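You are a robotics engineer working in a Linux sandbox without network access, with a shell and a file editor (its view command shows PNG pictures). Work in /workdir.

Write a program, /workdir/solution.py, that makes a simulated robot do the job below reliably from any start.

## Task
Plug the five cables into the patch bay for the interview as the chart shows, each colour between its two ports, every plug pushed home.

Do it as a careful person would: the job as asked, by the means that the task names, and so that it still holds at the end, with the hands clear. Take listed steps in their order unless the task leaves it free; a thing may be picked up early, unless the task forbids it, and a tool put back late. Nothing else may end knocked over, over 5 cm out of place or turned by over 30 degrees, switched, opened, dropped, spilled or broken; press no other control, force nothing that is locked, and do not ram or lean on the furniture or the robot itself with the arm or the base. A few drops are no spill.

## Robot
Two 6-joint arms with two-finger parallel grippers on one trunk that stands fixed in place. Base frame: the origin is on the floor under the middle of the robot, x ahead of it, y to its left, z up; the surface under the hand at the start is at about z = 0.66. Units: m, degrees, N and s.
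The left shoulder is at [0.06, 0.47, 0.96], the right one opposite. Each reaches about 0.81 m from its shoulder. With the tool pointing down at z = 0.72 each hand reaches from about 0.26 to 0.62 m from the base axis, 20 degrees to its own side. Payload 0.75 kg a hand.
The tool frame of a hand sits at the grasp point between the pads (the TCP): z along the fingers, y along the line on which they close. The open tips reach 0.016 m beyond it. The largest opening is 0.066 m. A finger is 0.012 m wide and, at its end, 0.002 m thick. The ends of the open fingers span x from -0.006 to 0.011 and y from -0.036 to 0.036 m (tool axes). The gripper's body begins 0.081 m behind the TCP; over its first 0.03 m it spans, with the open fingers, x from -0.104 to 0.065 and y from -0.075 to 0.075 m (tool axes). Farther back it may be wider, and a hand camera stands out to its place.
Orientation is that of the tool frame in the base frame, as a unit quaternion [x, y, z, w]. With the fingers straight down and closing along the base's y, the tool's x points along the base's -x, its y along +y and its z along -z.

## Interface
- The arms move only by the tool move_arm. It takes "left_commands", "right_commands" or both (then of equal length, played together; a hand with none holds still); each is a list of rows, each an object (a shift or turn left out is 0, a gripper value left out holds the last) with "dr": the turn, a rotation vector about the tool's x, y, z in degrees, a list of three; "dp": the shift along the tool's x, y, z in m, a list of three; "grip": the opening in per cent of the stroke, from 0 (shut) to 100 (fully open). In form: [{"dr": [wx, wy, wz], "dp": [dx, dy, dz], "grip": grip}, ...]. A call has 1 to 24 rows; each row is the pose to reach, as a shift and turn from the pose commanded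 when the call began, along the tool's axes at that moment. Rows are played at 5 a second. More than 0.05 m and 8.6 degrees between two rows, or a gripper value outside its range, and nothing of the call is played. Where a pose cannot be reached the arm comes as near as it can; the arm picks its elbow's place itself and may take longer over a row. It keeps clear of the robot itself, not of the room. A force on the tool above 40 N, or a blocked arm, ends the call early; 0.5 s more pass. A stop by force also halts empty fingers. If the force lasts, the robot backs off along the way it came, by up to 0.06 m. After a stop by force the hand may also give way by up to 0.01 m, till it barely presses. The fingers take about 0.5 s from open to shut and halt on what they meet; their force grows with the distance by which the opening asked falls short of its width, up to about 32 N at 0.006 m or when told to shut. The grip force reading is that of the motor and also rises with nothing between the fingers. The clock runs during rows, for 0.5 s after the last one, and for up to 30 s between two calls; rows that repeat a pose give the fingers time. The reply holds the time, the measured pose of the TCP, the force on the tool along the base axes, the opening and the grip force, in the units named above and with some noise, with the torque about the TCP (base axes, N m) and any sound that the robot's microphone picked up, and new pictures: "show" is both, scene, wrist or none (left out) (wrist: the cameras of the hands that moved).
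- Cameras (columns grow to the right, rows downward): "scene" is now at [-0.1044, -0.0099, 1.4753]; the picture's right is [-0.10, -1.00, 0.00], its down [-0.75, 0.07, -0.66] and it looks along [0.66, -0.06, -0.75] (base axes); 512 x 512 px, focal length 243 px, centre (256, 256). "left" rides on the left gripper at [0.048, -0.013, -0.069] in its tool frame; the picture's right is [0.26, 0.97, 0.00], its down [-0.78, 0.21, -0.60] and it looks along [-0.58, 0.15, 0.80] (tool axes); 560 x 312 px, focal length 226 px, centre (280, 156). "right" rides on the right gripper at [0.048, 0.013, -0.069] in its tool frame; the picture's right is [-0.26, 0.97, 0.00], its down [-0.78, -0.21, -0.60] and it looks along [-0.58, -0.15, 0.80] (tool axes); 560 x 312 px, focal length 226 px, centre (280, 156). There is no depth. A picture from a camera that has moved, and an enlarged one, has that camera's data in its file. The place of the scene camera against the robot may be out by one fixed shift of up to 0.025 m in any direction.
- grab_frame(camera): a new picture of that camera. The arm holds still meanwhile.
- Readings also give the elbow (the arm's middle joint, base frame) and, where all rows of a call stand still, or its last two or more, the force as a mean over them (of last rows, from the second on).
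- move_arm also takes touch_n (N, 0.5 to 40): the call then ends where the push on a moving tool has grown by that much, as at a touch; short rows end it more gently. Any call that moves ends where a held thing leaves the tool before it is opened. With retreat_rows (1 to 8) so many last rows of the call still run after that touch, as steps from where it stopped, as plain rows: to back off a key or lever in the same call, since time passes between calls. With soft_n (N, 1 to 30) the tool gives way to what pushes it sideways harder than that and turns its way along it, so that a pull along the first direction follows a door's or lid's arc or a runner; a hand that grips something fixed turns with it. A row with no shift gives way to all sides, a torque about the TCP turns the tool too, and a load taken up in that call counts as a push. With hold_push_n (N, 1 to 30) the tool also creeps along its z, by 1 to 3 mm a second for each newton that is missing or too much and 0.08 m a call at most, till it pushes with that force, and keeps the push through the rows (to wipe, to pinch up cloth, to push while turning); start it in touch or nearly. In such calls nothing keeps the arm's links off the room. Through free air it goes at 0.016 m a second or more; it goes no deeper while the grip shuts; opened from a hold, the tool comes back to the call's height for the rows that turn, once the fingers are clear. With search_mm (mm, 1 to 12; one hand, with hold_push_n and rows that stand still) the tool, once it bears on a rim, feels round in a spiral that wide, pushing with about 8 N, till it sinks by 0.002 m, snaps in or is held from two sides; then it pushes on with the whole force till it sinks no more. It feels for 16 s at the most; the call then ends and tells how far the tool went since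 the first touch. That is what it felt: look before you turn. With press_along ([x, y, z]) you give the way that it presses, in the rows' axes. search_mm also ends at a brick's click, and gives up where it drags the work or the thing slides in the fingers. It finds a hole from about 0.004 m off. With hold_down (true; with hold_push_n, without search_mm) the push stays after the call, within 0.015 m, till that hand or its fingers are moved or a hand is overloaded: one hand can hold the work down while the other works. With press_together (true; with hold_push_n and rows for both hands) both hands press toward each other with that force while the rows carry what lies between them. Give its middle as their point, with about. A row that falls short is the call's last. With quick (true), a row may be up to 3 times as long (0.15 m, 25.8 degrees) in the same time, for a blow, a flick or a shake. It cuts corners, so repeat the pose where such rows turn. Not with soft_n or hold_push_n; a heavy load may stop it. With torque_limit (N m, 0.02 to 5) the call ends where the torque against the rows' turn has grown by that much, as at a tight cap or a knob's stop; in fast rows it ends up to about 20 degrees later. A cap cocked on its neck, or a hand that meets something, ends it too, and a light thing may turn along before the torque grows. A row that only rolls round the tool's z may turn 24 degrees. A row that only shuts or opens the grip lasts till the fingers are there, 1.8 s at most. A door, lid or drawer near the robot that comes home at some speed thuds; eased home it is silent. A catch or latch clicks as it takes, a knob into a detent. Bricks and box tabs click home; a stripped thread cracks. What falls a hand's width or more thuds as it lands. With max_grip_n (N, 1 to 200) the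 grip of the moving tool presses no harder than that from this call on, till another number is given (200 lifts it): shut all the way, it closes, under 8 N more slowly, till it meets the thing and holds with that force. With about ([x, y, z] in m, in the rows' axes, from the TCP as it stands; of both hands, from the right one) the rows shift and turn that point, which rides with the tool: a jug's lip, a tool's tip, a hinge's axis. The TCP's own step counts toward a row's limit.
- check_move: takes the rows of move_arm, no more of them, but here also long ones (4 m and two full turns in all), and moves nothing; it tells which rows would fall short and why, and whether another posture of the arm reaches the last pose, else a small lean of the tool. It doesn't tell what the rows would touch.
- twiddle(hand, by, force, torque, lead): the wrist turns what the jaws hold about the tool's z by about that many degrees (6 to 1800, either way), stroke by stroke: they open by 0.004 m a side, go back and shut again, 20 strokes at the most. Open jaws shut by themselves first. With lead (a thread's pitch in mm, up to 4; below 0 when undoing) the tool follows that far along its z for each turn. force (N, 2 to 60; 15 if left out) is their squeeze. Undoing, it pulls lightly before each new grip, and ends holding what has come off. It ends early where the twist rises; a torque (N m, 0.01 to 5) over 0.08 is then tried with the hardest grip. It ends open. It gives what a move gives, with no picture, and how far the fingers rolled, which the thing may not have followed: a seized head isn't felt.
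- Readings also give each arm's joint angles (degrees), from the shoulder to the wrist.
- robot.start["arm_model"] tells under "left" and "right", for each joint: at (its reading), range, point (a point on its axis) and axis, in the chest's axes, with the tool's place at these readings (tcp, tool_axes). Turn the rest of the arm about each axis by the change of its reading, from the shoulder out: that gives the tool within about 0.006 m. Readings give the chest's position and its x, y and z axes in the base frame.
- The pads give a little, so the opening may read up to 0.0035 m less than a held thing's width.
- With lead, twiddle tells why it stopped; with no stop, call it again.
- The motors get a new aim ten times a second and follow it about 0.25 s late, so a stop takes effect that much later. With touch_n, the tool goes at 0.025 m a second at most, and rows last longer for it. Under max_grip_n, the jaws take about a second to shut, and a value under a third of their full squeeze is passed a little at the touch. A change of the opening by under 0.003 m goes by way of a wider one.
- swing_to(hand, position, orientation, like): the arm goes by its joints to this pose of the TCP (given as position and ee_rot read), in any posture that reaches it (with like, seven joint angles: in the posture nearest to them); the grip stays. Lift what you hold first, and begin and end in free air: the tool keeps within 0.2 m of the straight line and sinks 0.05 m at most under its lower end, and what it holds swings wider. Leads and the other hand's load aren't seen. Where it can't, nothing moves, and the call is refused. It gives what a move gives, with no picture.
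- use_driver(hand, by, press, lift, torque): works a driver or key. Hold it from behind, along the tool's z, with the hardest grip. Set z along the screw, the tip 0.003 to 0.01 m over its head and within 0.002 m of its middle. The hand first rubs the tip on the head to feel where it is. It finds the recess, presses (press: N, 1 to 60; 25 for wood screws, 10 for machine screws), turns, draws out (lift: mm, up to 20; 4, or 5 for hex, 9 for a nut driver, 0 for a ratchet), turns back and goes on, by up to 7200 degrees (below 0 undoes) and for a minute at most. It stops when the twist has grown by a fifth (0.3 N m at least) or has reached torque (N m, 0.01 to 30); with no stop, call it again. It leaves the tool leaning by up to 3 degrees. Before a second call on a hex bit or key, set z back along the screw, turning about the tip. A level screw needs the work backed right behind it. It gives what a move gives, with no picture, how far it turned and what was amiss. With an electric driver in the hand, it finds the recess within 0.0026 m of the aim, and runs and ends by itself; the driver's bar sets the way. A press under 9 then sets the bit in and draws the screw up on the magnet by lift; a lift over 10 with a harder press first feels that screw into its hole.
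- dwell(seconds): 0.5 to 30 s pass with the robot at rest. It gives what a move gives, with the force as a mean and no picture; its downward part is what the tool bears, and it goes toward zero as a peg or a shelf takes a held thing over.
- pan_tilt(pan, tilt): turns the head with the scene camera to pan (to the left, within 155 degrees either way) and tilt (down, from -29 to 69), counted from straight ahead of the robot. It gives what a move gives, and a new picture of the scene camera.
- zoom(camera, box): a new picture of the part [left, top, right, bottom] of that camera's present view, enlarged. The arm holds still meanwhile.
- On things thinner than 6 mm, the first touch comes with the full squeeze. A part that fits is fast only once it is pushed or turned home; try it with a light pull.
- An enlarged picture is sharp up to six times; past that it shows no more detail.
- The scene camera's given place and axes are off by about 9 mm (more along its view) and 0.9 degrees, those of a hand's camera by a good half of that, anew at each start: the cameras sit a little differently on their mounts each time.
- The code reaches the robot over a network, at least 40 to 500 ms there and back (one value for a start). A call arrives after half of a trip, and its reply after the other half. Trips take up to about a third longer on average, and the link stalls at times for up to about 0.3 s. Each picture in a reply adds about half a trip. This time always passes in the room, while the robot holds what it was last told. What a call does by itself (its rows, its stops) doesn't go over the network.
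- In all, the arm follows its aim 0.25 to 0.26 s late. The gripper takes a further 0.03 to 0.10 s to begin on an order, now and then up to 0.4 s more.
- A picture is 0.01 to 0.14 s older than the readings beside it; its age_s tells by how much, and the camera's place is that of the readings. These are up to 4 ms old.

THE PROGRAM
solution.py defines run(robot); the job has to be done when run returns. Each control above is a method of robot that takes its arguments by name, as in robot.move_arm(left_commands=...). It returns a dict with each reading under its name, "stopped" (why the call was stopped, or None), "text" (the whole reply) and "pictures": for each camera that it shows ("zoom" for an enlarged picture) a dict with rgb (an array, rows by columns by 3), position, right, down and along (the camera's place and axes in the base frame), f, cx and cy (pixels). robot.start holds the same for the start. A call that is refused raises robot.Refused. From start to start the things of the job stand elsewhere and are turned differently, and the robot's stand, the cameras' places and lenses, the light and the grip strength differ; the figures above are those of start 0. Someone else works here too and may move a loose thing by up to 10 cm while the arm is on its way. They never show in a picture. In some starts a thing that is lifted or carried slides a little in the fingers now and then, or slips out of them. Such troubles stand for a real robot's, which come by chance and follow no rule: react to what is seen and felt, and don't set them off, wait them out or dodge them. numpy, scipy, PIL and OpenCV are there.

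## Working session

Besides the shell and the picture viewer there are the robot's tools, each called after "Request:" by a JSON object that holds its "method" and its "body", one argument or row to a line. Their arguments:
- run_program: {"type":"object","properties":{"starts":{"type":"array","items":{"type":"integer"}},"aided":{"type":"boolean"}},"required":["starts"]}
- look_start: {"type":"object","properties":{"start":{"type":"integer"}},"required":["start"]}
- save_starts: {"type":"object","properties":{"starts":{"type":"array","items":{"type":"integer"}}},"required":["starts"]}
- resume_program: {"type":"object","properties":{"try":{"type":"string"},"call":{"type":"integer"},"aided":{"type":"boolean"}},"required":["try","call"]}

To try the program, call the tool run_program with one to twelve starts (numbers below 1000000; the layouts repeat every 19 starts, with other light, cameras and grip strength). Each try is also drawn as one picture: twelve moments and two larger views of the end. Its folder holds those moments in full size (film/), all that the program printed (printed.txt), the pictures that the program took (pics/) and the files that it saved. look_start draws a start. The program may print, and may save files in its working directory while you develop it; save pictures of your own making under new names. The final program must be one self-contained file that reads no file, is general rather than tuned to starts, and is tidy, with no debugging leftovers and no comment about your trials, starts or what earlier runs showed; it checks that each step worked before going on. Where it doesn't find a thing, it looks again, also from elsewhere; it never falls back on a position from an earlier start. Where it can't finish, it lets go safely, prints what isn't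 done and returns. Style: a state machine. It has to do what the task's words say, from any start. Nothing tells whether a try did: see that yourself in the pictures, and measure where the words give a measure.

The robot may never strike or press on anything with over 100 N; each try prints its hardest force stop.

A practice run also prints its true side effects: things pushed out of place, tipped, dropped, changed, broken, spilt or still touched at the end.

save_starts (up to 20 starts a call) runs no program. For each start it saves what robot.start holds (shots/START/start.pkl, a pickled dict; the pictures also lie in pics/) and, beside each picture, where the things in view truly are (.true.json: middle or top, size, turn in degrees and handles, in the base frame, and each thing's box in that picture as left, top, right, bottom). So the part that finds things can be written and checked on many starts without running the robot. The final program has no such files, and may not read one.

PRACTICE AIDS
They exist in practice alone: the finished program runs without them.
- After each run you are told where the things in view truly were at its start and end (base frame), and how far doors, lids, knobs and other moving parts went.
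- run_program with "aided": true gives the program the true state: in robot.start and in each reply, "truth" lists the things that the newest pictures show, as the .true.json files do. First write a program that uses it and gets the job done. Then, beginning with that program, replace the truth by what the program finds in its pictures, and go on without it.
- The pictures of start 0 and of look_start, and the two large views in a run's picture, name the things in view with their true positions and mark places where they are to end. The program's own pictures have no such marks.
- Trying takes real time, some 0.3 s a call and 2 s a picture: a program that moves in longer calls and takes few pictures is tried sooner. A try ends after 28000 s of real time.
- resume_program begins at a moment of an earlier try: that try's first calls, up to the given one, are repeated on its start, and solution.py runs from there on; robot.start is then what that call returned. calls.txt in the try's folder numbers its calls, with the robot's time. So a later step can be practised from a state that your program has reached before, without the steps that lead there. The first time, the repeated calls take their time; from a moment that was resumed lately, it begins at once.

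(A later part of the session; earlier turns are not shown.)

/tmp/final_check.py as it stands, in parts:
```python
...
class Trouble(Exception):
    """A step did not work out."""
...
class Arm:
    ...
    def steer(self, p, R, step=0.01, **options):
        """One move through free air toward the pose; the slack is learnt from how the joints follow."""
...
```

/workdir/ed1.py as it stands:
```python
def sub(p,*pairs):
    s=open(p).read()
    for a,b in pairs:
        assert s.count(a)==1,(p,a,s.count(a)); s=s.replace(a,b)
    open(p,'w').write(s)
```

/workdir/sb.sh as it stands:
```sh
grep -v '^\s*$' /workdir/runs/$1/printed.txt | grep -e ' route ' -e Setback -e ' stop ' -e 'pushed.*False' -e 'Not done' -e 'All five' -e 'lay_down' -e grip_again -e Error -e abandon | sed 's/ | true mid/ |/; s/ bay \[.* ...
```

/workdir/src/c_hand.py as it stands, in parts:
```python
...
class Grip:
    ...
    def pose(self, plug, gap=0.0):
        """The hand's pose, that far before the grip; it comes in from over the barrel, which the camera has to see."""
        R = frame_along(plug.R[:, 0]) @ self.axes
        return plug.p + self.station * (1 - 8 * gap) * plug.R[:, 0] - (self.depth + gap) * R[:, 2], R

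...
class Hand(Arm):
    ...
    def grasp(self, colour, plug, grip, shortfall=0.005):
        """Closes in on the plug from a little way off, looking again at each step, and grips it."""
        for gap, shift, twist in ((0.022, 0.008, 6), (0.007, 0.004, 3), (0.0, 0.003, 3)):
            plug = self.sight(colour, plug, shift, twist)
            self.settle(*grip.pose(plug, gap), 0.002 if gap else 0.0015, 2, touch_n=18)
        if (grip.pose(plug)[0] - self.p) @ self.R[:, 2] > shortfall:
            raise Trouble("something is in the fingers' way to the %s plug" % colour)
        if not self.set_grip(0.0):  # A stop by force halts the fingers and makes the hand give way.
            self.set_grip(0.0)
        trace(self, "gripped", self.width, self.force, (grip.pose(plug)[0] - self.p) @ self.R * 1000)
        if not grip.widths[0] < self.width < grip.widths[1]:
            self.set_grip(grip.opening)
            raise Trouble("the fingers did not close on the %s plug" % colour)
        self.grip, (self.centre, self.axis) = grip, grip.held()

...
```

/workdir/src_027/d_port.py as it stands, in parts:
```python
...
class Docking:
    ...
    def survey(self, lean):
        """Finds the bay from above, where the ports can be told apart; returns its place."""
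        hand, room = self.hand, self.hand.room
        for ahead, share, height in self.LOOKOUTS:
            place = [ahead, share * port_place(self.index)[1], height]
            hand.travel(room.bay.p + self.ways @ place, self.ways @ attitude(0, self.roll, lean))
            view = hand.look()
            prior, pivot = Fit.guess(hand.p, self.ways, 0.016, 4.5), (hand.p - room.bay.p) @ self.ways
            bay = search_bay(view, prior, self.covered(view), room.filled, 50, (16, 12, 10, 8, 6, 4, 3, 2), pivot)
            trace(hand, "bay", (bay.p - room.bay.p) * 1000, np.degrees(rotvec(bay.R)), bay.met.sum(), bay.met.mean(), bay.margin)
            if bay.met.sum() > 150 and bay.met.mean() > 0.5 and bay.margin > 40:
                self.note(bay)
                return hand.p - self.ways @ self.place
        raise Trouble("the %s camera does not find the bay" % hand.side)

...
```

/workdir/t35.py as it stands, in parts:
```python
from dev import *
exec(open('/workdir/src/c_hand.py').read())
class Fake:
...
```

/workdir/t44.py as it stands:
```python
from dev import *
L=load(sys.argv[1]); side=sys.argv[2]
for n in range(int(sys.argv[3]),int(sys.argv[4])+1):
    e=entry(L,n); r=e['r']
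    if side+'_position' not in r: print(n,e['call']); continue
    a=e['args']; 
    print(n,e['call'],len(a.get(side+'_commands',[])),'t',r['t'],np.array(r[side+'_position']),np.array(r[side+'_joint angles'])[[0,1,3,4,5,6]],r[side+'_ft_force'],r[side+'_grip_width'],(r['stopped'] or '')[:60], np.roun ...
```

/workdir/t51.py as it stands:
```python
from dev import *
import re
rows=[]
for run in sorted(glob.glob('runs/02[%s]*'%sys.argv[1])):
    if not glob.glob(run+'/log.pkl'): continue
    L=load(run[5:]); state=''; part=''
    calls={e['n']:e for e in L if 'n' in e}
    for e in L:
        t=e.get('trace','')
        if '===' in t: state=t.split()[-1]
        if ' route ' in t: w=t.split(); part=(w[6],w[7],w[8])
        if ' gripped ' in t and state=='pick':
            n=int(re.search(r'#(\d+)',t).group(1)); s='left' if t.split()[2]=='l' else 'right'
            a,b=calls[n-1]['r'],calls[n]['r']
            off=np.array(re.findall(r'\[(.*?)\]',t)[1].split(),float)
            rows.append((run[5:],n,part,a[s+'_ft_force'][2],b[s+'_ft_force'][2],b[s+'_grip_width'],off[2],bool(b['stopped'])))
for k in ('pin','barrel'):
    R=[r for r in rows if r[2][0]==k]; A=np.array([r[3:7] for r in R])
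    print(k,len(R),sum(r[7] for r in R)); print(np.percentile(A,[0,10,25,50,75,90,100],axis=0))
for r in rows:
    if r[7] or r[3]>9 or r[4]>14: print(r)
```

```bash
cd /workdir && grep -v '^\s*$' runs/030_start209/printed.txt | awk '{n=substr($2,2)+0} n>=356 && n<=373' | cut -c1-150 | tail -16; python t44.py 030_start209 left 366 371 | cut -c1-190; python t51.py 8 >/dev/null; sed -i "s#runs/02\[%s\]\*#runs/%s*#" t51.py; python t51.py 030 | grep -e True -e '^pin' -e '^barrel'
```

```text
530 #360 l spot [[-2.8 9.3 -5.6]] [2.543]
530 #360 l travel 0 [0.482 0.282 0.722] [25.8 43.6 92.2 -5.9 43.7 88.4]
532 #362 l sight [-5.6 -6.6 7.5] [0.2 -0.2 -1.8] 77.08 0.7719 1 | true-seen [-1.9 -2.5 1.1]
534 #363 l settle [-0.049 0.069 0.519] [0.085 -0.317 0.167]
534 #364 l sight [-0.377 -0.205 -0.646] [0.054 -0.019 0.275] 76.89 0.845 1 | true-seen [-1.5 -2.3 1.7]
536 #365 l settle [-1.0 -0.1 0.1] [0.201 0.159 -0.178]
536 #366 l sight [-0.180 -0.655 0.282] [0.149 -0.060 0.834] 80.8 0.7605 1 | true-seen [-1.4 -1.7 1.3]
538 #367 l settle [0.1 -0.7 1.5] [-0.228 0.102 -0.026]
539 #368 l settle [0.3 -0.9 1.4] [-0.017 -0.043 -0.025]
540 #369 l stop stopped in row 1 (left hand): the force on the tool passed its limit at 40 N (the readings are from after the 
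542 #370 l gripped 0.0049 [1.5 -0.7 0.2] [-0.8 -1.0 1.8]
544 #372 l held [32.5 0.2 8.3] 5 [-0.1 0.2 -1.3] 0 78.62 0.8066 1 | true-seen [-1.8 -2.2 1.4]
544 #372 - === hand_over 
544 #372 l travel 0 [0.402 0.050 0.862] [34.1 40.1 107.9 -61.7 -62.1 117.4]
544 #372 l refused [24.7 30.2 101.9 -5.6 39.2 86.9] [34.1 40.1 107.9 -61.7 -62.1 117.4] it found no way there; nothing moved 
544 #372 l refused [24.7 30.2 101.9 -5.6 39.2 86.9] [29.4 35.1 104.9 -33.6 -11.5 102.1] it found no way there; nothing moved 
366 zoom
367 move_arm 1 t 538.3 [0.4854 0.288  0.6802] [24.5 49.5 90.4 -4.9 39.4 86.2] [-4.9, 2.6, 7.7] 0.0183  
368 move_arm 1 t 539.4 [0.4856 0.2878 0.6801] [24.7 49.5 90.5 -5.4 39.3 86.6] [-1.6, 0.2, 13.0] 0.0185  
369 move_arm 1 t 540.4 [0.484  0.2887 0.6804] [24.7 49.5 90.6 -5.4 39.6 86.5] [1.6, 0.7, 1.3] 0.0085 stopped in row 1 (left hand): the force on the tool passed i 
370 move_arm 1 t 541.7 [0.4839 0.2885 0.6804] [24.7 49.5 90.6 -5.3 39.7 86.4] [1.5, -0.7, 0.2] 0.0049  
371 move_arm 10 t 544.5 [0.4792 0.2908 0.791 ] [ 24.7  30.2 101.9  -5.6  39.2  86.9] [3.7, -2.1, -1.4] 0.0049  
pin 20 0
barrel 10 0
```

```bash
cd /workdir && python - <<'E'
import glob,re,cv2,numpy as np,json
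f=sorted(glob.glob('runs/029_start205/pics/*.png'))
names=[x.split('/')[-1][:-4] for x in f]
# runs of right-hand full pictures
best=[];cur=[]
for n in names:
    if n.endswith('right'): cur.append(n)
    else:
        if len(cur)>=2: best.append(cur)
        cur=[]
print(best)
sel=[n for c in best if len(c)>=3 for n in c][:12]
ims=[]
for n in sel:
    im=cv2.resize(cv2.imread(f'runs/029_start205/pics/{n}.png'),(448,250)); cv2.putText(im,n,(5,240),0,0.6,(0,0,255),2); ims.append(im)
ims+=[ims[0]*0]*(-len(ims)%4)
cv2.imwrite('m.png',np.vstack([np.hstack(ims[i:i+4]) for i in range(0,len(ims),4)]))
E
grep ' survey\| bay ' runs/030_start205/printed.txt | grep ' r ' | grep -v follow | cut -c1-140 | head -24
```

```text
[['637_right', '639_right', '641_right', '643_right'], ['646_right', '648_right', '650_right', '652_right'], ['655_right', '657_right', '659_right']]
14 #13 r bay [-8.9 8.0 2.2] [0.5 1.0 2.3] 342.9 0.7654 112.3
130 #106 r bay [-9.0 9.2 1.5] [0.6 1.3 2.4] 281.4 0.7731 119
138 #115 r lined [-4.7 0.5 -0.1] [0.162 0.372] | true mid [-5.0 1.0 0.0] yaw -15 tilt 1 bay [0.565 -0.110 0.704]
157 #128 r pushed 31.79 True | true mid [30.0 0.0 -1.0] yaw 67 tilt 2 bay [0.565 -0.110 0.704]
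281 #223 r bay [-4.1 8.4 0.5] [0.5 1.4 2.3] 304.5 0.7809 121.9
290 #233 r lined [-3.3 -0.1 -0.3] [0.055 0.071] | true mid [-1.000 0.000 0.000] yaw -1 tilt 0 bay [0.565 -0.110 0.704]
315 #250 r pushed 30.53 True | true mid [30.0 1.0 -1.0] yaw 1 tilt 1 bay [0.565 -0.110 0.704]
368 #291 r bay [-2.2 8.5 0.7] [0.5 1.2 2.3] 294.9 0.7802 104
375 #300 r lined [-3.2 -0.1 -1.0] [0.377 0.302] | true mid [-3.0 0.0 -1.0] yaw 0 tilt 0 bay [0.565 -0.110 0.704]
404 #317 r pushed 32.03 True | true mid [30.0 0.0 0.0] yaw 29 tilt 1 bay [0.565 -0.110 0.704]
458 #359 r bay [-5.6 8.9 0.8] [0.5 1.7 2.3] 240.7 0.8077 135.8
466 #368 r lined [-4.3 0.2 -1.5] [-0.150 0.155] | true mid [-4.0 -0.0 -2.0] yaw 68 tilt 1 bay [0.565 -0.110 0.704]
468 #370 r lined [-4.1 -0.3 -0.8] [0.075 -0.035] | true mid [-4.0 -0.0 -1.0] yaw 43 tilt 1 bay [0.565 -0.110 0.704]
493 #386 r pushed 32 True | true mid [30.0 -0.0 -1.0] yaw 86 tilt 1 bay [0.565 -0.110 0.704]
524 #411 r bay [-3.0 8.0 2.9] [0.7 1.0 2.0] 169.3 0.8179 114.6
532 #419 r lined [-4.7 0.7 -0.0] [0.243 0.248] | true mid [-3.0 1.0 0.0] yaw 0 tilt 0 bay [0.565 -0.110 0.704]
551 #431 r pushed 31.14 True | true mid [30.0 1.0 -1.0] yaw 0 tilt 2 bay [0.565 -0.110 0.704]
676 #528 r bay [-9.1 7.2 5.6] [1.7 1.0 3.4] 123.9 0.8047 93.9
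678 #530 r bay [-8.3 8.8 4.4] [1.5 0.7 3.3] 132.1 0.8465 93.92
680 #532 r bay [-2.5 7.4 4.0] [0.7 0.5 2.1] 182.7 0.8154 110.2
691 #543 r lined [-4.5 -0.5 -1.2] [-0.087 -0.006] | true mid [-4.0 -0.0 -1.0] yaw 0 tilt 0 bay [0.565 -0.110 0.704]
711 #556 r pushed 33.32 True | true mid [30.0 1.0 -1.0] yaw 0 tilt 2 bay [0.565 -0.110 0.704]
```

View /workdir/m.png

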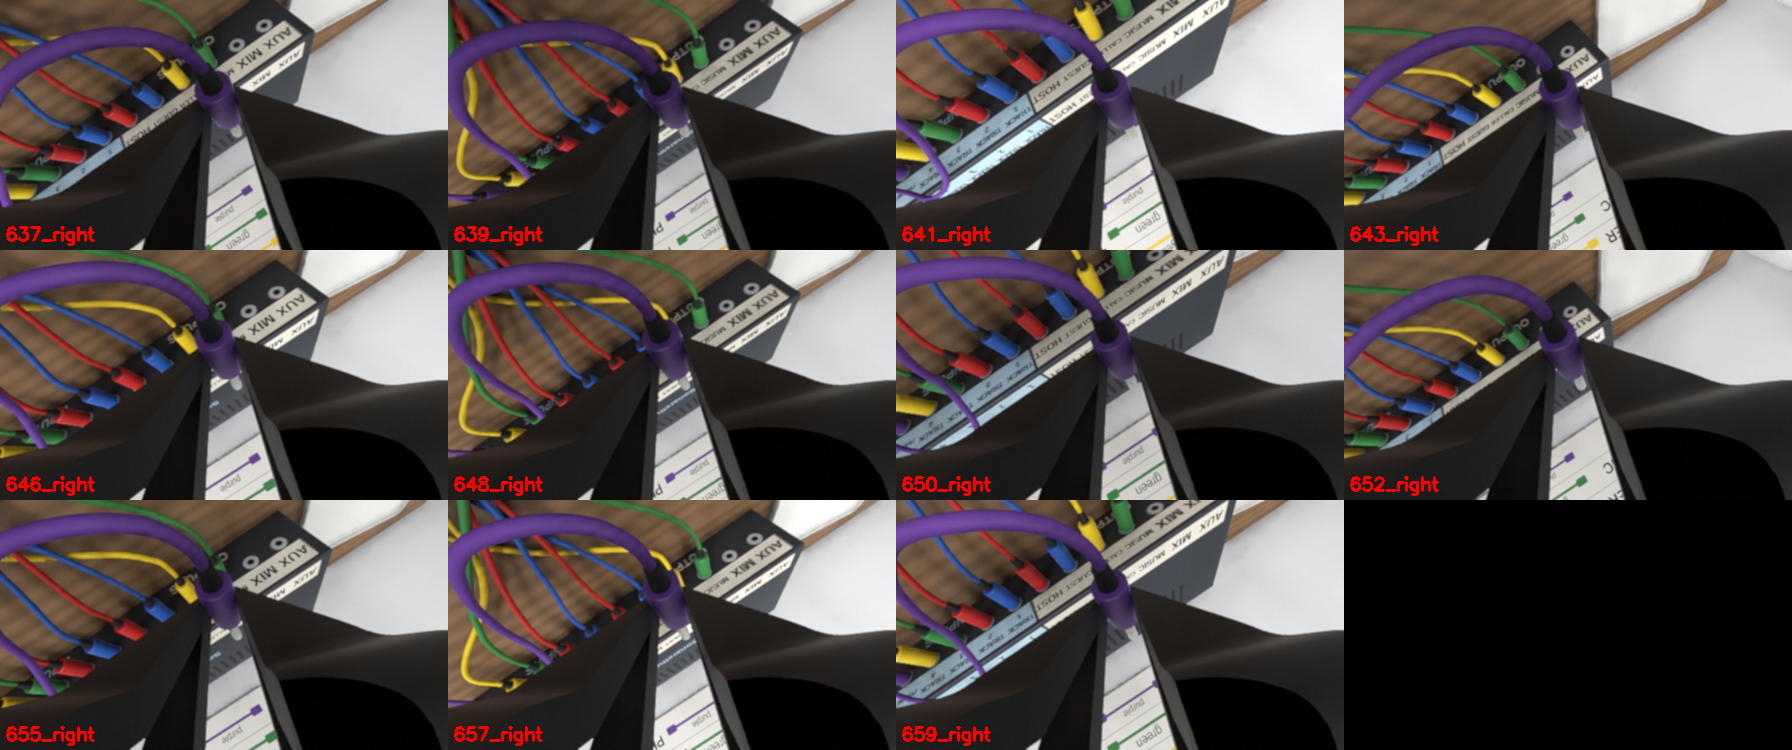

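```bash
cd /workdir && grep -n '"bay"' src/d_port.py | cut -c1-220; python - <<'E'
import glob,re,numpy as np
np.set_printoptions(precision=1,suppress=True)
n=0; low=[]
for f in sorted(glob.glob('runs/02[2-8]*/printed.txt')+glob.glob('runs/030*/printed.txt')):
    pend={'l':[],'r':[]}
    for line in open(f):
        m=re.match(r'\S+ #(\d+) ([lr]) bay \[(.*?)\] \[(.*?)\] (\S+) (\S+) (\S+)',line)
        if not m: continue
        p,r=(np.array(m[k].split(),float) for k in (3,4)); s,mean,mar=map(float,m.groups()[4:]); n+=1
        if s>150 and mean>0.5 and mar>40:
            for q in pend[m[2]]: print(f[5:-12],q[0],'sum %.0f mean %.2f margin %.0f'%q[3:],'off',q[1]-p,q[2]-r)
            pend[m[2]]=[]; low.append((s,mean,mar))
        else: pend[m[2]].append((m[1],p,r,s,mean,mar))
print(n); np.set_printoptions(precision=2); print(np.percentile(low,[0,1,5,50],axis=0))
E
```

```text
70:            trace(hand, "bay", (bay.p - room.bay.p) * 1000, np.degrees(rotvec(bay.R)), bay.met.sum(), bay.met.mean(), bay.margin)
022_start6 819 sum 137 mean 0.83 margin 77 off [-6.  -5.7 -1.3] [ 0.   1.  -0.5]
022_start6 821 sum 85 mean 0.83 margin 0 off [ 11.2 -25.1  -8.4] [ 0.1 11.   0.8]
022_start8 585 sum 131 mean 0.83 margin 93 off [-2.9 -2.3  2.4] [0.6 0.2 0.6]
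022_start8 587 sum 118 mean 0.87 margin 73 off [-5.4 -1.5 -0.9] [0.6 0.5 0.7]
023_start12 681 sum 128 mean 0.78 margin 93 off [-0.8 -0.5 -1.3] [ 0.   0.3 -0.4]
023_start12 694 sum 112 mean 0.58 margin 38 off [ 0.1 -0.3 -1.5] [0.3 0.7 0.2]
023_start12 707 sum 115 mean 0.59 margin 43 off [ 0.3 -0.9 -1.9] [0.6 0.9 0.7]
023_start12 742 sum 150 mean 0.83 margin 98 off [-3.1 -1.   1.5] [-0.4  0.2 -0.8]
023_start12 744 sum 137 mean 0.87 margin 95 off [-4.  -0.5  3.4] [-0.8 -1.2 -1.1]
023_start6 349 sum 193 mean 0.89 margin 27 off [-2.7 -3.9  0. ] [-0.2  0.4 -0.2]
023_start6 351 sum 119 mean 0.91 margin 16 off [-3.4 -6.3  1.6] [-0.5  0.3 -0.6]
024_start36 724 sum 137 mean 0.80 margin 79 off [-7.8 -3.7  2.5] [-1.1 -0.1 -2.1]
024_start36 726 sum 127 mean 0.83 margin 58 off [-5.  -6.3  4.6] [-0.9  0.2 -1.5]
024_start36 787 sum 137 mean 0.81 margin 83 off [-7.4 -3.7  1.9] [-0.9 -0.1 -1.8]
024_start36 789 sum 133 mean 0.84 margin 66 off [-5.  -5.9  4.3] [-0.8 -0.1 -1.4]
024_start36 851 sum 136 mean 0.81 margin 83 off [-7.8 -3.7  2.3] [-1.  -0.2 -1.9]
024_start36 853 sum 138 mean 0.82 margin 68 off [-5.1 -5.8  4.8] [-1.  -0.2 -1.5]
024_start36 918 sum 64 mean 0.67 margin 46 off [-9.2 -1.1  4.4] [ 0.4 -1.4 -0.4]
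024_start36 920 sum 29 mean 0.59 margin 20 off [   6.8 -101.1   -8.8] [3.4 1.5 4.3]
024_start36 958 sum 144 mean 0.79 margin 80 off [-3.2 -5.  -0.4] [ 0.1  0.8 -0.8]
024_start36 960 sum 96 mean 0.60 margin 18 off [ 15.2 -17.4  -8.3] [ 6.2 -1.5  8.6]
024_start36 996 sum 146 mean 0.81 margin 88 off [-3.3 -4.8 -0.7] [ 0.1  0.3 -0.9]
024_start36 998 sum 94 mean 0.59 margin 2 off [ 20.6 -34.2 -14.1] [ 8.1  0.6 12.1]
024_start36 1023 sum 146 mean 0.81 margin 90 off [-3.5 -5.1  0.3] [ 0.   0.3 -0.7]
024_start36 1025 sum 91 mean 0.58 margin 11 off [ 22.5 -36.6 -14.7] [ 7.6  1.6 11.6]
025_start39 588 sum 150 mean 0.89 margin 90 off [3.6 1.3 2.3] [ 0.9 -1.3  0.8]
025_start39 590 sum 115 mean 0.92 margin 121 off [-3.1  2.4  6.8] [-0.1 -2.  -0.8]
025_start40 10 sum 240 mean 0.91 margin 2 off [-3.3 -5.4  0.3] [-0.1  0.1 -0.5]
025_start40 12 sum 212 mean 0.91 margin 0 off [ -3.7 -42.9   2. ] [-0.4 -0.1 -0.5]
025_start40 663 sum 134 mean 0.88 margin 83 off [-4.5 -4.7 -0.4] [-0.2 -0.2 -0.8]
025_start40 665 sum 69 mean 0.75 margin 7 off [ 16.9 -32.5 -10.4] [2.7 6.6 4.9]
026_start122 555 sum 140 mean 0.87 margin 103 off [ 1.5 -0.6  4.2] [ 0.1 -0.8  0.2]
026_start127 13 sum 390 mean 0.91 margin 34 off [ 1.5  2.4 -0.1] [ 0.1 -0.5 -0.1]
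026_start127 15 sum 237 mean 0.87 margin 17 off [2.3 3.  2.5] [-0.1 -1.2 -0.1]
026_start127 508 sum 109 mean 0.73 margin 12 off [ 0.8 -5.  -2.7] [-0.1  3.3  0.2]
026_start128 626 sum 131 mean 0.81 margin 60 off [-4.1 -3.2 -3. ] [-0.4  1.9 -1. ]
026_start128 628 sum 128 mean 0.92 margin 58 off [-5.3 -7.1  3.3] [-0.8 -0.9 -1.1]
027_start122 543 sum 147 mean 0.88 margin 104 off [-1.6 -1.3  1.9] [ 0.4 -0.1  0.2]
027_start122 545 sum 105 mean 0.91 margin 49 off [-2.9 -1.4 -2. ] [ 0.   0.5 -0.1]
027_start129 567 sum 109 mean 0.82 margin 80 off [-5.3  1.   0.9] [0.6 0.7 0.8]
027_start129 569 sum 98 mean 0.90 margin 50 off [-4.8  2.8  0.4] [0.5 1.1 0.7]
027_start130 570 sum 116 mean 0.85 margin 66 off [-1.7 -1.6  0.5] [ 0.   0.2 -0.3]
027_start133 566 sum 130 mean 0.84 margin 98 off [-0.4 -3.7  2.1] [0.5 0.  0.5]
027_start133 568 sum 128 mean 0.87 margin 96 off [-3.1 -3.8 -0.9] [ 0.2 -0.1  0.4]
027_start134 488 sum 95 mean 0.92 margin 42 off [-1.1  0.7  5.7] [-0.9 -1.  -0.7]
027_start134 490 sum 103 mean 0.91 margin 43 off [-4.3  2.3  4.2] [-0.8 -1.3 -1. ]
027_start134 594 sum 86 mean 0.92 margin 44 off [-3.3  0.9  8. ] [-0.5 -1.4 -1.1]
027_start134 596 sum 108 mean 0.92 margin 63 off [-0.6  3.8  7.6] [ 0.4 -2.  -0.7]
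027_start136 37 sum 254 mean 0.92 margin 40 off [ 1.3 -2.5  0.9] [-0.1 -0.6 -0.1]
027_start136 39 sum 228 mean 0.96 margin 8 off [ 3.5 -3.5  3.9] [-0.3 -0.7 -0.2]
028_start132 599 sum 120 mean 0.87 margin 92 off [-2.1  0.7  0.6] [ 0.5 -0.3  0.7]
028_start132 601 sum 131 mean 0.92 margin 67 off [-0.6  1.8  0.8] [0.2 0.1 0.1]
028_start136 38 sum 246 mean 0.93 margin 38 off [ 1.3 -2.4  1.1] [-0.1 -0.7 -0.2]
028_start136 40 sum 226 mean 0.96 margin 8 off [ 3.2 -3.4  4.4] [-0.3 -1.  -0.2]
030_start205 528 sum 124 mean 0.80 margin 94 off [-6.6 -0.2  1.6] [1.  0.5 1.3]
030_start205 530 sum 132 mean 0.85 margin 94 off [-5.8  1.4  0.4] [0.8 0.2 1.2]
030_start207 648 sum 121 mean 0.83 margin 82 off [ 1.8 -3.4 -1.3] [ 0.9 -1.6  1. ]
030_start207 650 sum 101 mean 0.87 margin 61 off [-0.3 -6.9  9.1] [-0.4 -3.4 -1.9]
629
[[150.6    0.67  40.08]
 [154.21   0.74  50.68]
 [164.8    0.79  71.68]
 [337.2    0.89 116.9 ]]
```

```bash
cd /workdir && cp -r src src_029 && python - <<'E'
from ed1 import sub
sub('src/d_port.py',
('''        """Finds the bay from above, where the ports can be told apart; returns its place."""
        hand, room = self.hand, self.hand.room
        for ahead, share, height in self.LOOKOUTS:
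''','''        """Finds the bay from above, where the ports can be told apart; returns its place.

        A bay that is nearly full shows few edges, so each further look asks for fewer.
        """
        hand, room = self.hand, self.hand.room
        for (ahead, share, height), edges in zip(self.LOOKOUTS, (150, 140, 110, 90)):
'''),
('bay.met.sum() > 150 and','bay.met.sum() > edges and'))
sub('src/c_hand.py',
('''        if (grip.pose(plug)[0] - self.p) @ self.R[:, 2] > shortfall:
            raise Trouble("something is in the fingers' way to the %s plug" % colour)
''','''        short = (grip.pose(plug)[0] - self.p) @ self.R[:, 2]
        if short > shortfall:
            raise Trouble("something is in the fingers' way to the %s plug" % colour)
        if short > 0.0005:  # The fingertips bear on the desk, where they would drag as they shut.
            self.steer(self.p - 0.0004 * self.R[:, 2], self.R)
'''))
E
sh build.sh; python final.py /tmp/final_check.py
```

```text
undefined set()
never used set()
attrs never read set()
1800 lines
```

Request:
{"method": "run_program", "body": {
  "starts": [136,209,207,205,139,140],
  "aided": true
}}

```text
start 136: the program ran to its end; ended at 1136 s after 682 calls; force stops 0; side effects: none; picture: runs/031_start136/film.png
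truly, at the start (base frame, m): red patch cable middle [0.347, 0.366, 0.667]; red jack plug middle [0.488, 0.41, 0.671], turned -81.0 degrees; red jack plug middle [0.495, 0.37, 0.671], turned -81.0 degrees; blue patch cable middle [0.36, 0.289, 0.667]; blue jack plug middle [0.501, 0.333, 0.671], turned -81.0 degrees; blue jack plug middle [0.508, 0.293, 0.671], turned -81.0 degrees; yellow patch cable middle [0.373, 0.212, 0.667]; yellow jack plug middle [0.514, 0.256, 0.671], turned -81.0 degrees; yellow jack plug middle [0.52, 0.216, 0.671], turned -81.0 degrees; green patch cable middle [0.456, -0.476, 0.667]; green jack plug middle [0.598, -0.434, 0.671], turned -81.0 degrees; green jack plug middle [0.604, -0.474, 0.671], turned -81.0 degrees; purple patch cable middle [0.468, -0.553, 0.667]; purple jack plug middle [0.609, -0.511, 0.671], turned -81.0 degrees; purple jack plug middle [0.615, -0.551, 0.671], turned -81.0 degrees; wide cable tray middle [0.396, 0.295, 0.666], turned -81.0 degrees
truly, at the end (base frame, m): red patch cable middle [0.349, -0.106, 0.686]; red jack plug middle [0.485, -0.085, 0.705], turned 93.0 degrees; red jack plug middle [0.483, -0.157, 0.705], turned 88.0 degrees; blue patch cable middle [0.353, -0.1, 0.682]; blue jack plug middle [0.487, -0.049, 0.705], turned 109.0 degrees; blue jack plug middle [0.484, -0.121, 0.705], turned 88.0 degrees; yellow patch cable middle [0.387, -0.12, 0.679]; yellow jack plug middle [0.488, -0.013, 0.705], turned -92.0 degrees; yellow jack plug middle [0.48, -0.229, 0.705], turned 155.0 degrees; green patch cable middle [0.367, -0.081, 0.685]; green jack plug middle [0.489, 0.023, 0.705], turned -92.0 degrees; green jack plug middle [0.482, -0.193, 0.705], turned -92.0 degrees; purple patch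 cable middle [0.41, -0.123, 0.701]; purple jack plug middle [0.491, 0.059, 0.705], turned -91.0 degrees; purple jack plug middle [0.479, -0.265, 0.705], turned -93.0 degrees; narrow cable tray middle [0.498, -0.509, 0.666], turned -81.0 degrees

start 209: the program ran to its end; ended at 1016 s after 688 calls; force stops 0; side effects: none; picture: runs/031_start209/film.png
truly, at the start (base frame, m): red patch cable middle [0.359, 0.361, 0.667]; red jack plug middle [0.502, 0.4, 0.671], turned -83.0 degrees; red jack plug middle [0.507, 0.36, 0.671], turned -83.0 degrees; blue patch cable middle [0.369, 0.283, 0.667]; blue jack plug middle [0.512, 0.322, 0.671], turned -83.0 degrees; blue jack plug middle [0.517, 0.283, 0.671], turned -83.0 degrees; yellow patch cable middle [0.379, 0.206, 0.667]; yellow jack plug middle [0.522, 0.245, 0.671], turned -83.0 degrees; yellow jack plug middle [0.527, 0.205, 0.671], turned -83.0 degrees; green patch cable middle [0.411, -0.474, 0.667]; green jack plug middle [0.558, -0.46, 0.671], turned -92.0 degrees; green jack plug middle [0.557, -0.5, 0.671], turned -92.0 degrees; purple patch cable middle [0.408, -0.552, 0.667]; purple jack plug middle [0.555, -0.538, 0.671], turned -92.0 degrees; purple jack plug middle [0.554, -0.578, 0.671], turned -92.0 degrees; patch bay middle [0.565, -0.11, 0.704], turned -90.0 degrees
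truly, at the end (base frame, m): red patch cable middle [0.355, -0.107, 0.683]; red jack plug middle [0.483, -0.088, 0.705], turned 102.0 degrees; red jack plug middle [0.482, -0.16, 0.705], turned 89.0 degrees; blue patch cable middle [0.353, -0.104, 0.682]; blue jack plug middle [0.484, -0.052, 0.705], turned 96.0 degrees; blue jack plug middle [0.483, -0.124, 0.705], turned 89.0 degrees; yellow patch cable middle [0.385, -0.125, 0.68]; yellow jack plug middle [0.484, -0.016, 0.705], turned 163.0 degrees; yellow jack plug middle [0.481, -0.232, 0.705], turned 107.0 degrees; green patch cable middle [0.369, -0.089, 0.694]; green jack plug middle [0.485, 0.02, 0.705], turned -90.0 degrees; green jack plug middle [0.482, -0.196, 0.705], turned -91.0 degrees; purple patch cable middle [0.429, -0.134, 0.707]; purple jack plug middle [0.486, 0.056, 0.705], turned -90.0 degrees; purple jack plug middle [0.481, -0.268, 0.705], turned -91.0 degrees; narrow cable tray middle [0.448, -0.515, 0.666], turned -92.0 degrees

start 207: the program ran to its end; ended at 1146 s after 735 calls; force stops 0; side effects: none; picture: runs/031_start207/film.png
truly, at the start (base frame, m): red patch cable middle [0.354, 0.338, 0.667]; red jack plug middle [0.5, 0.358, 0.671], turned -90.0 degrees; red jack plug middle [0.5, 0.318, 0.671], turned -90.0 degrees; blue patch cable middle [0.354, 0.26, 0.667]; blue jack plug middle [0.5, 0.28, 0.671], turned -90.0 degrees; blue jack plug middle [0.5, 0.24, 0.671], turned -90.0 degrees; yellow patch cable middle [0.354, 0.182, 0.667]; yellow jack plug middle [0.5, 0.202, 0.671], turned -90.0 degrees; yellow jack plug middle [0.5, 0.162, 0.671], turned -90.0 degrees; green patch cable middle [0.415, -0.428, 0.667]; green jack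 plug middle [0.561, -0.41, 0.671], turned -91.0 degrees; green jack plug middle [0.561, -0.45, 0.671], turned -91.0 degrees; purple patch cable middle [0.414, -0.506, 0.667]; purple jack plug middle [0.56, -0.528, 0.671], turned -91.0 degrees; wide cable tray middle [0.39, 0.26, 0.666], turned -90.0 degrees; patch bay middle [0.565, -0.11, 0.704], turned -90.0 degrees
truly, at the end (base frame, m): red patch cable middle [0.357, -0.141, 0.683]; red jack plug middle [0.488, -0.101, 0.705], turned 99.0 degrees; red jack plug middle [0.492, -0.173, 0.705], turned 93.0 degrees; blue patch cable middle [0.355, -0.106, 0.676]; blue jack plug middle [0.486, -0.065, 0.705], turned 113.0 degrees; blue jack plug middle [0.49, -0.137, 0.705], turned -93.0 degrees; yellow patch cable middle [0.404, -0.141, 0.679]; yellow jack plug middle [0.484, -0.029, 0.705], turned 106.0 degrees; yellow jack plug middle [0.495, -0.245, 0.705], turned -92.0 degrees; green patch cable middle [0.372, -0.106, 0.686]; green jack plug middle [0.482, 0.007, 0.705], turned -87.0 degrees; green jack plug middle [0.494, -0.209, 0.705], turned -87.0 degrees; purple patch cable middle [0.406, -0.123, 0.694]; purple jack plug middle [0.481, 0.043, 0.705], turned -87.0 degrees; purple jack plug middle [0.497, -0.281, 0.705], turned -87.0 degrees; narrow cable tray middle [0.452, -0.467, 0.666], turned -91.0 degrees

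start 205: the program ran to its end; ended at 897 s after 708 calls; force stops 0; side effects: none; picture: runs/031_start205/film.png
truly, at the start (base frame, m): red patch cable middle [0.438, 0.374, 0.667]; red jack plug middle [0.586, 0.365, 0.671], turned -102.0 degrees; red jack plug middle [0.578, 0.326, 0.671], turned -102.0 degrees; blue patch cable middle [0.423, 0.298, 0.667]; blue jack plug middle [0.57, 0.289, 0.671], turned -102.0 degrees; blue jack plug middle [0.562, 0.249, 0.671], turned -102.0 degrees; yellow patch cable middle [0.407, 0.222, 0.667]; yellow jack plug middle [0.555, 0.212, 0.671], turned -102.0 degrees; yellow jack plug middle [0.547, 0.173, 0.671], turned -102.0 degrees; green patch cable middle [0.451, -0.427, 0.667]; green jack plug middle [0.596, -0.398, 0.671], turned -87.0 degrees; green jack plug middle [0.599, -0.438, 0.671], turned -87.0 degrees; purple patch cable middle [0.456, -0.505, 0.667]; purple jack plug middle [0.601, -0.476, 0.671], turned -87.0 degrees; wide cable tray middle [0.458, 0.291, 0.666], turned -102.0 degrees; patch bay middle [0.565, -0.11, 0.704], turned -90.0 degrees
truly, at the end (base frame, m): red patch cable middle [0.346, -0.109, 0.681]; red jack plug middle [0.481, -0.093, 0.705], turned 94.0 degrees; red jack plug middle [0.481, -0.165, 0.705], turned -71.0 degrees; blue patch cable middle [0.346, -0.108, 0.679]; blue jack plug middle [0.481, -0.057, 0.705], turned -89.0 degrees; blue jack plug middle [0.481, -0.129, 0.705], turned -90.0 degrees; yellow patch cable middle [0.378, -0.134, 0.68]; yellow jack plug middle [0.48, -0.021, 0.705], turned -89.0 degrees; yellow jack plug middle [0.482, -0.237, 0.705], turned -93.0 degrees; green patch cable middle [0.361, -0.094, 0.688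]; green jack plug middle [0.48, 0.015, 0.705], turned -89.0 degrees; green jack plug middle [0.481, -0.201, 0.705], turned -90.0 degrees; purple patch cable middle [0.417, -0.138, 0.709]; purple jack plug middle [0.48, 0.051, 0.705], turned -92.0 degrees; purple jack plug middle [0.482, -0.273, 0.705], turned -90.0 degrees; narrow cable tray middle [0.491, -0.464, 0.666], turned -87.0 degrees

start 139: the program ran to its end; ended at 857 s after 643 calls; force stops 0; side effects: none; picture: runs/031_start139/film.png
truly, at the start (base frame, m): red patch cable middle [0.412, 0.405, 0.667]; red jack plug middle [0.559, 0.42, 0.671], turned -92.0 degrees; red jack plug middle [0.558, 0.38, 0.671], turned -92.0 degrees; blue patch cable middle [0.41, 0.327, 0.667]; blue jack plug middle [0.557, 0.342, 0.671], turned -92.0 degrees; blue jack plug middle [0.555, 0.302, 0.671], turned -92.0 degrees; yellow patch cable middle [0.407, 0.249, 0.667]; yellow jack plug middle [0.554, 0.264, 0.671], turned -92.0 degrees; yellow jack plug middle [0.553, 0.224, 0.671], turned -92.0 degrees; green patch cable middle [0.406, -0.438, 0.667]; green jack plug middle [0.55, -0.405, 0.671], turned -85.0 degrees; green jack plug middle [0.554, -0.445, 0.671], turned -85.0 degrees; purple patch cable middle [0.413, -0.516, 0.667]; purple jack plug middle [0.557, -0.482, 0.671], turned -85.0 degrees; purple jack plug middle [0.561, -0.522, 0.671], turned -85.0 degrees; patch bay middle [0.515, -0.06, 0.704], turned -90.0 degrees
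truly, at the end (base frame, m): red patch cable middle [0.298, -0.057, 0.686]; red jack plug middle [0.433, -0.043, 0.705], turned -89.0 degrees; red jack plug middle [0.433, -0.115, 0.705], turned -90.0 degrees; blue patch cable middle [0.297, -0.059, 0.683]; blue jack plug middle [0.432, -0.007, 0.705], turned -89.0 degrees; blue jack plug middle [0.433, -0.079, 0.705], turned 7.0 degrees; yellow patch cable middle [0.328, -0.082, 0.681]; yellow jack plug middle [0.432, 0.029, 0.705], turned -89.0 degrees; yellow jack plug middle [0.434, -0.187, 0.705], turned -95.0 degrees; green patch cable middle [0.359, -0.091, 0.697]; green jack plug middle [0.432, 0.065, 0.705], turned -90.0 degrees; green jack plug middle [0.434, -0.151, 0.705], turned -90.0 degrees; purple patch cable middle [0.35, -0.061, 0.699]; purple jack plug middle [0.432, 0.101, 0.705], turned -89.0 degrees; purple jack plug middle [0.434, -0.223, 0.705], turned -90.0 degrees; narrow cable tray middle [0.446, -0.474, 0.666], turned -85.0 degrees

start 140: the program ran to its end; ended at 982 s after 662 calls; force stops 0; side effects: none; picture: runs/031_start140/film.png
truly, at the start (base frame, m): red patch cable middle [0.33, 0.352, 0.667]; red jack plug middle [0.477, 0.37, 0.671], turned -91.0 degrees; red jack plug middle [0.476, 0.33, 0.671], turned -91.0 degrees; blue patch cable middle [0.33, 0.274, 0.667]; blue jack plug middle [0.476, 0.292, 0.671], turned -91.0 degrees; blue jack plug middle [0.476, 0.252, 0.671], turned -91.0 degrees; yellow patch cable middle [0.329, 0.196, 0.667]; yellow jack plug middle [0.475, 0.214, 0.671], turned -91.0 degrees; yellow jack plug middle [0.475, 0.174, 0.671], turned -91.0 degrees; green patch cable middle [0.322, -0.438, 0.667];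 green jack plug middle [0.47, -0.448, 0.671], turned -101.0 degrees; green jack plug middle [0.462, -0.487, 0.671], turned -101.0 degrees; purple patch cable middle [0.307, -0.515, 0.667]; purple jack plug middle [0.454, -0.524, 0.671], turned -101.0 degrees; purple jack plug middle [0.446, -0.564, 0.671], turned -101.0 degrees; patch bay middle [0.515, -0.11, 0.704], turned -90.0 degrees
truly, at the end (base frame, m): red patch cable middle [0.295, -0.115, 0.685]; red jack plug middle [0.43, -0.092, 0.705], turned 97.0 degrees; red jack plug middle [0.43, -0.164, 0.705], turned 90.0 degrees; blue patch cable middle [0.297, -0.108, 0.682]; blue jack plug middle [0.43, -0.056, 0.705], turned 105.0 degrees; blue jack plug middle [0.43, -0.128, 0.705], turned 90.0 degrees; yellow patch cable middle [0.335, -0.126, 0.682]; yellow jack plug middle [0.43, -0.02, 0.705], turned -89.0 degrees; yellow jack plug middle [0.43, -0.236, 0.705], turned -94.0 degrees; green patch cable middle [0.319, -0.086, 0.684]; green jack plug middle [0.43, 0.016, 0.705], turned -90.0 degrees; green jack plug middle [0.43, -0.2, 0.705], turned -90.0 degrees; purple patch cable middle [0.342, -0.109, 0.695]; purple jack plug middle [0.43, 0.052, 0.705], turned -90.0 degrees; purple jack plug middle [0.43, -0.272, 0.705], turned -90.0 degrees; narrow cable tray middle [0.351, -0.484, 0.666], turned -101.0 degrees
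```

```bash
cd /workdir && cp final_029.py solution.py && for s in 136 209 207 205 139 140; do echo == $s; sh sb.sh 031_start$s 150 | grep -e Setback -e stop -e tug -e 'All five' -e 'Not done' -e lay_down -e False -e grip_again; done; python t51.py 031 | head -30
```

```text
== 136
All five cables are plugged in as the chart shows.
== 209
All five cables are plugged in as the chart shows.
== 207
166 #109 l stop the force on the tool changed by as much as was asked; the commanded pose now li
256 #169 r pushed 38.5 False | [26.3 1.0 1.0] yaw -46 tilt -2
265 #175 - === grip_again 
786 #509 r stop the force on the tool changed by as much as was asked; the commanded pose now l
All five cables are plugged in as the chart shows.
== 205
777 #615 r pushed 0.6245 False | [1.000 1.000 -1.000] yaw -3 tilt 1
796 #630 r pushed 0.7725 False | [0.0 0.0 -2.0] yaw -3 tilt 1
813 #644 r pushed 1.501 False | [4.0 0.0 0.0] yaw -2 tilt 1
830 #659 r pushed 1.981 False | [5.0 0.0 0.0] yaw -3 tilt 1
Setback in insert: the purple plug does not enter its port
All five cables are plugged in as the chart shows.
== 139
86 #70 l tug yellow [0.551 0.205 0.667] [0.401 0.168 0.668] 5 [-0.110 0.040 0.000] [43.3 40.3 98.2 -5.1 37.7 49.6]
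99 #77 l stop the force on the tool changed by as much as was asked; the commanded pose now li
102 #79 l stop the force on the tool changed by as much as was asked; the commanded pose now li
224 #173 l stop the force on the tool changed by as much as was asked; the commanded pose now li
All five cables are plugged in as the chart shows.
== 140
All five cables are plugged in as the chart shows.
pin 38 0
[[-2.3    -0.6     0.0048 -0.3   ]
 [ 0.8    -0.22    0.0048  0.3028]
 [ 1.75    0.1     0.0048  0.767 ]
 [ 3.45    1.3     0.0049  1.45  ]
 [ 5.65    2.375   0.0049  2.5   ]
 [ 9.71    3.7     0.0051  3.36  ]
 [11.8     6.8     0.0051  5.9   ]]
barrel 22 0
[[-3.5    -1.3     0.0125 -0.7   ]
 [-0.42   -0.19    0.0125  0.1732]
 [ 1.025   0.3     0.0126  0.7   ]
 [ 2.5     0.7     0.0128  1.1   ]
 [ 3.525   1.575   0.0128  1.4   ]
 [ 5.54    1.97    0.0129  1.88  ]
 [ 6.5     3.2     0.013   4.4   ]]
('031_start139', 102, ('pin', '0', '-8'), 9.5, 5.5, 0.0048, np.float64(3.9), False)
('031_start140', 477, ('pin', '0', '5'), 11.1, 5.6, 0.0049, np.float64(3.5), False)
('031_start207', 214, ('pin', '0', '15'), 10.5, 1.3, 0.0048, np.float64(3.2), False)
('031_start207', 368, ('pin', '0', '15'), 9.4, 0.1, 0.0048, np.float64(2.1), False)
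('031_start209', 244, ('pin', '0', '5'), 9.4, 3.4, 0.0049, np.float64(2.6), False)
('031_start209', 314, ('pin', '0', '5'), 11.8, 1.5, 0.0049, np.float64(3.3), False)
('031_start209', 504, ('pin', '0', '5'), 10.2, 2.7, 0.0049, np.float64(3.7), False)
```

```bash
cd /workdir && grep -v '^\s*$' runs/031_start205/printed.txt | awk '{n=substr($2,2)+0} n>=588 && n<=704' | grep -e ' bay ' -e lined -e pushed -e ' follow' -e '===' | sed 's/ bay \[0.56.*//' | cut -c1-130 | head -48; grep -n 'trace(' src/d_port.py | cut -c1-200
```

```text
744 #591 - === approach 
750 #593 r bay [-3.8 6.4 6.7] [-0.1 -0.7 1.6] 122.4 0.8159 50.43
752 #595 r bay [-12.4 6.0 6.7] [-0.3 -0.5 1.2] 105.1 0.8278 49.05
755 #597 r bay [2.1 6.8 3.8] [0.4 0.3 2.1] 178 0.8557 87.82
759 #601 r follow [-4.0 -0.4 -0.4] [-0.1 -1.1 -0.4] 29.49 0.9215
759 #601 - === insert 
761 #603 r follow [1.8 -0.2 -1.8] [0.106 -0.014 -0.019] 14.3 0.7943
768 #609 r follow [-0.163 -0.297 0.374] [0.013 0.007 0.003] 17.84 0.7756
768 #609 r lined [-4.5 0.2 -0.3] [0.076 -0.023] | true mid [-4.0 0.0 -1.0] yaw 0 tilt 0
777 #615 r pushed 0.6245 False | true mid [1.000 1.000 -1.000] yaw -3 tilt 1
778 #617 r follow [-1.2 0.4 -0.5] [0.069 0.009 0.009] 17.56 0.7984
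782 #620 r follow [0.804 -0.558 0.958] [0.059 -0.030 -0.012] 25.65 0.7773
787 #624 r follow [0.373 -0.103 0.211] [0.021 -0.010 -0.001] 16.51 0.786
787 #624 r lined [-4.6 0.8 -0.6] [-0.075 -0.180] | true mid [-4.0 0.0 -1.0] yaw 0 tilt 0
796 #630 r pushed 0.7725 False | true mid [0.0 0.0 -2.0] yaw -3 tilt 1
798 #633 r follow [0.522 0.353 -0.575] [0.057 0.003 -0.020] 16.01 0.8006
800 #635 r follow [-0.073 -0.837 0.755] [-0.003 -0.034 -0.005] 24.84 0.7763
804 #638 r follow [0.234 0.015 -0.123] [0.017 -0.006 -0.001] 16.81 0.8003
804 #638 r lined [-6.5 -0.1 -1.0] [-0.236 -0.230] | true mid [-6.0 -1.0 -1.0] yaw 0 tilt 0
813 #644 r pushed 1.501 False | true mid [4.0 0.0 0.0] yaw -2 tilt 1
815 #647 r follow [-0.464 0.306 -0.005] [0.081 -0.007 -0.004] 18.57 0.7739
817 #650 r follow [0.376 -0.278 0.223] [0.037 -0.038 -0.010] 25.17 0.7866
822 #653 r follow [0.305 -0.212 0.023] [0.018 -0.010 -0.002] 16.85 0.8023
822 #653 r lined [-5.3 0.8 -0.0] [-0.199 0.161] | true mid [-5.0 0.0 0.0] yaw 0 tilt 0
830 #659 r pushed 1.981 False | true mid [5.0 0.0 0.0] yaw -3 tilt 1
830 #659 - === recover 
834 #662 - === approach 
836 #664 r bay [-1.8 5.1 7.0] [0.0 -1.1 1.3] 82.78 0.7884 49.45
838 #666 r bay [-9.5 4.3 9.5] [-0.1 -1.3 0.5] 99.6 0.8232 52.57
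840 #668 r bay [4.2 5.2 4.5] [0.5 -0.3 1.7] 205.2 0.808 90.29
845 #672 r follow [-2.0 -1.5 -1.0] [0.179 0.065 -0.084] 19.78 0.9419
845 #672 - === insert 
846 #674 r follow [0.797 -0.063 -0.780] [-0.000 0.003 -0.008] 12.06 0.7537
849 #677 r follow [0.820 0.304 -0.638] [-0.040 -0.062 0.005] 24.42 0.7877
860 #685 r follow [0.220 0.021 -0.278] [0.010 -0.017 0.001] 17.76 0.8075
860 #685 r lined [-4.1 1.0 0.4] [-0.022 0.155] | true mid [-3.0 0.0 0.0] yaw 2 tilt -1
890 #700 r pushed 30.38 True | true mid [29.0 -1.0 -1.0] yaw -4 tilt 1
890 #700 - === release 
895 #704 - === inspect 
73:            trace(hand, "bay", (bay.p - room.bay.p) * 1000, np.degrees(rotvec(bay.R)), bay.met.sum(), bay.met.mean(), bay.margin)
92:        trace(hand, "follow", (seen.p - port) * 1000, np.degrees(rotvec(seen.R @ prior.R.T)), seen.met.sum(), seen.met.mean())
125:            trace(hand, "window", tip * 1000)
134:                trace(hand, "creep", self.tip()[0] * 1000)
139:            trace(hand, "lined", tip * 1000, np.degrees(axis[1:]), port=(colour, self.index))
152:            trace(hand, "push", force, self.tip()[0] * 1000, hand.force, hand.reply.get("heard", ""))
189:            trace(self.hand, "push", force, self.tip()[0] * 1000, self.hand.force, self.hand.reply.get("heard", ""))
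```

```bash
cd /workdir && cp -r src src_031 && python final.py /workdir/solution.py && cp solution.py final_031.py && grep -c -i -e trace -e truth -e pickle -e 'open(' solution.py; diff final_029.py solution.py; python -c "import solution; print(solution.run)"
```

```text
undefined set()
never used set()
attrs never read set()
1800 lines
0
967c967,968
<         if (grip.pose(plug)[0] - self.p) @ self.R[:, 2] > shortfall:
---
>         short = (grip.pose(plug)[0] - self.p) @ self.R[:, 2]
>         if short > shortfall:
968a970,971
>         if short > 0.0005:  # The fingertips bear on the desk, where they would drag as they shut.
>             self.steer(self.p - 0.0004 * self.R[:, 2], self.R)
1091c1094,1097
<         """Finds the bay from above, where the ports can be told apart; returns its place."""
---
>         """Finds the bay from above, where the ports can be told apart; returns its place.
> 
>         A bay that is nearly full shows few edges, so each further look asks for fewer.
>         """
1093c1099
<         for ahead, share, height in self.LOOKOUTS:
---
>         for (ahead, share, height), edges in zip(self.LOOKOUTS, (150, 140, 110, 90)):
1099c1105
<             if bay.met.sum() > 150 and bay.met.mean() > 0.5 and bay.margin > 40:
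---
>             if bay.met.sum() > edges and bay.met.mean() > 0.5 and bay.margin > 40:
<function run at 0x7fbe3d445580>
```

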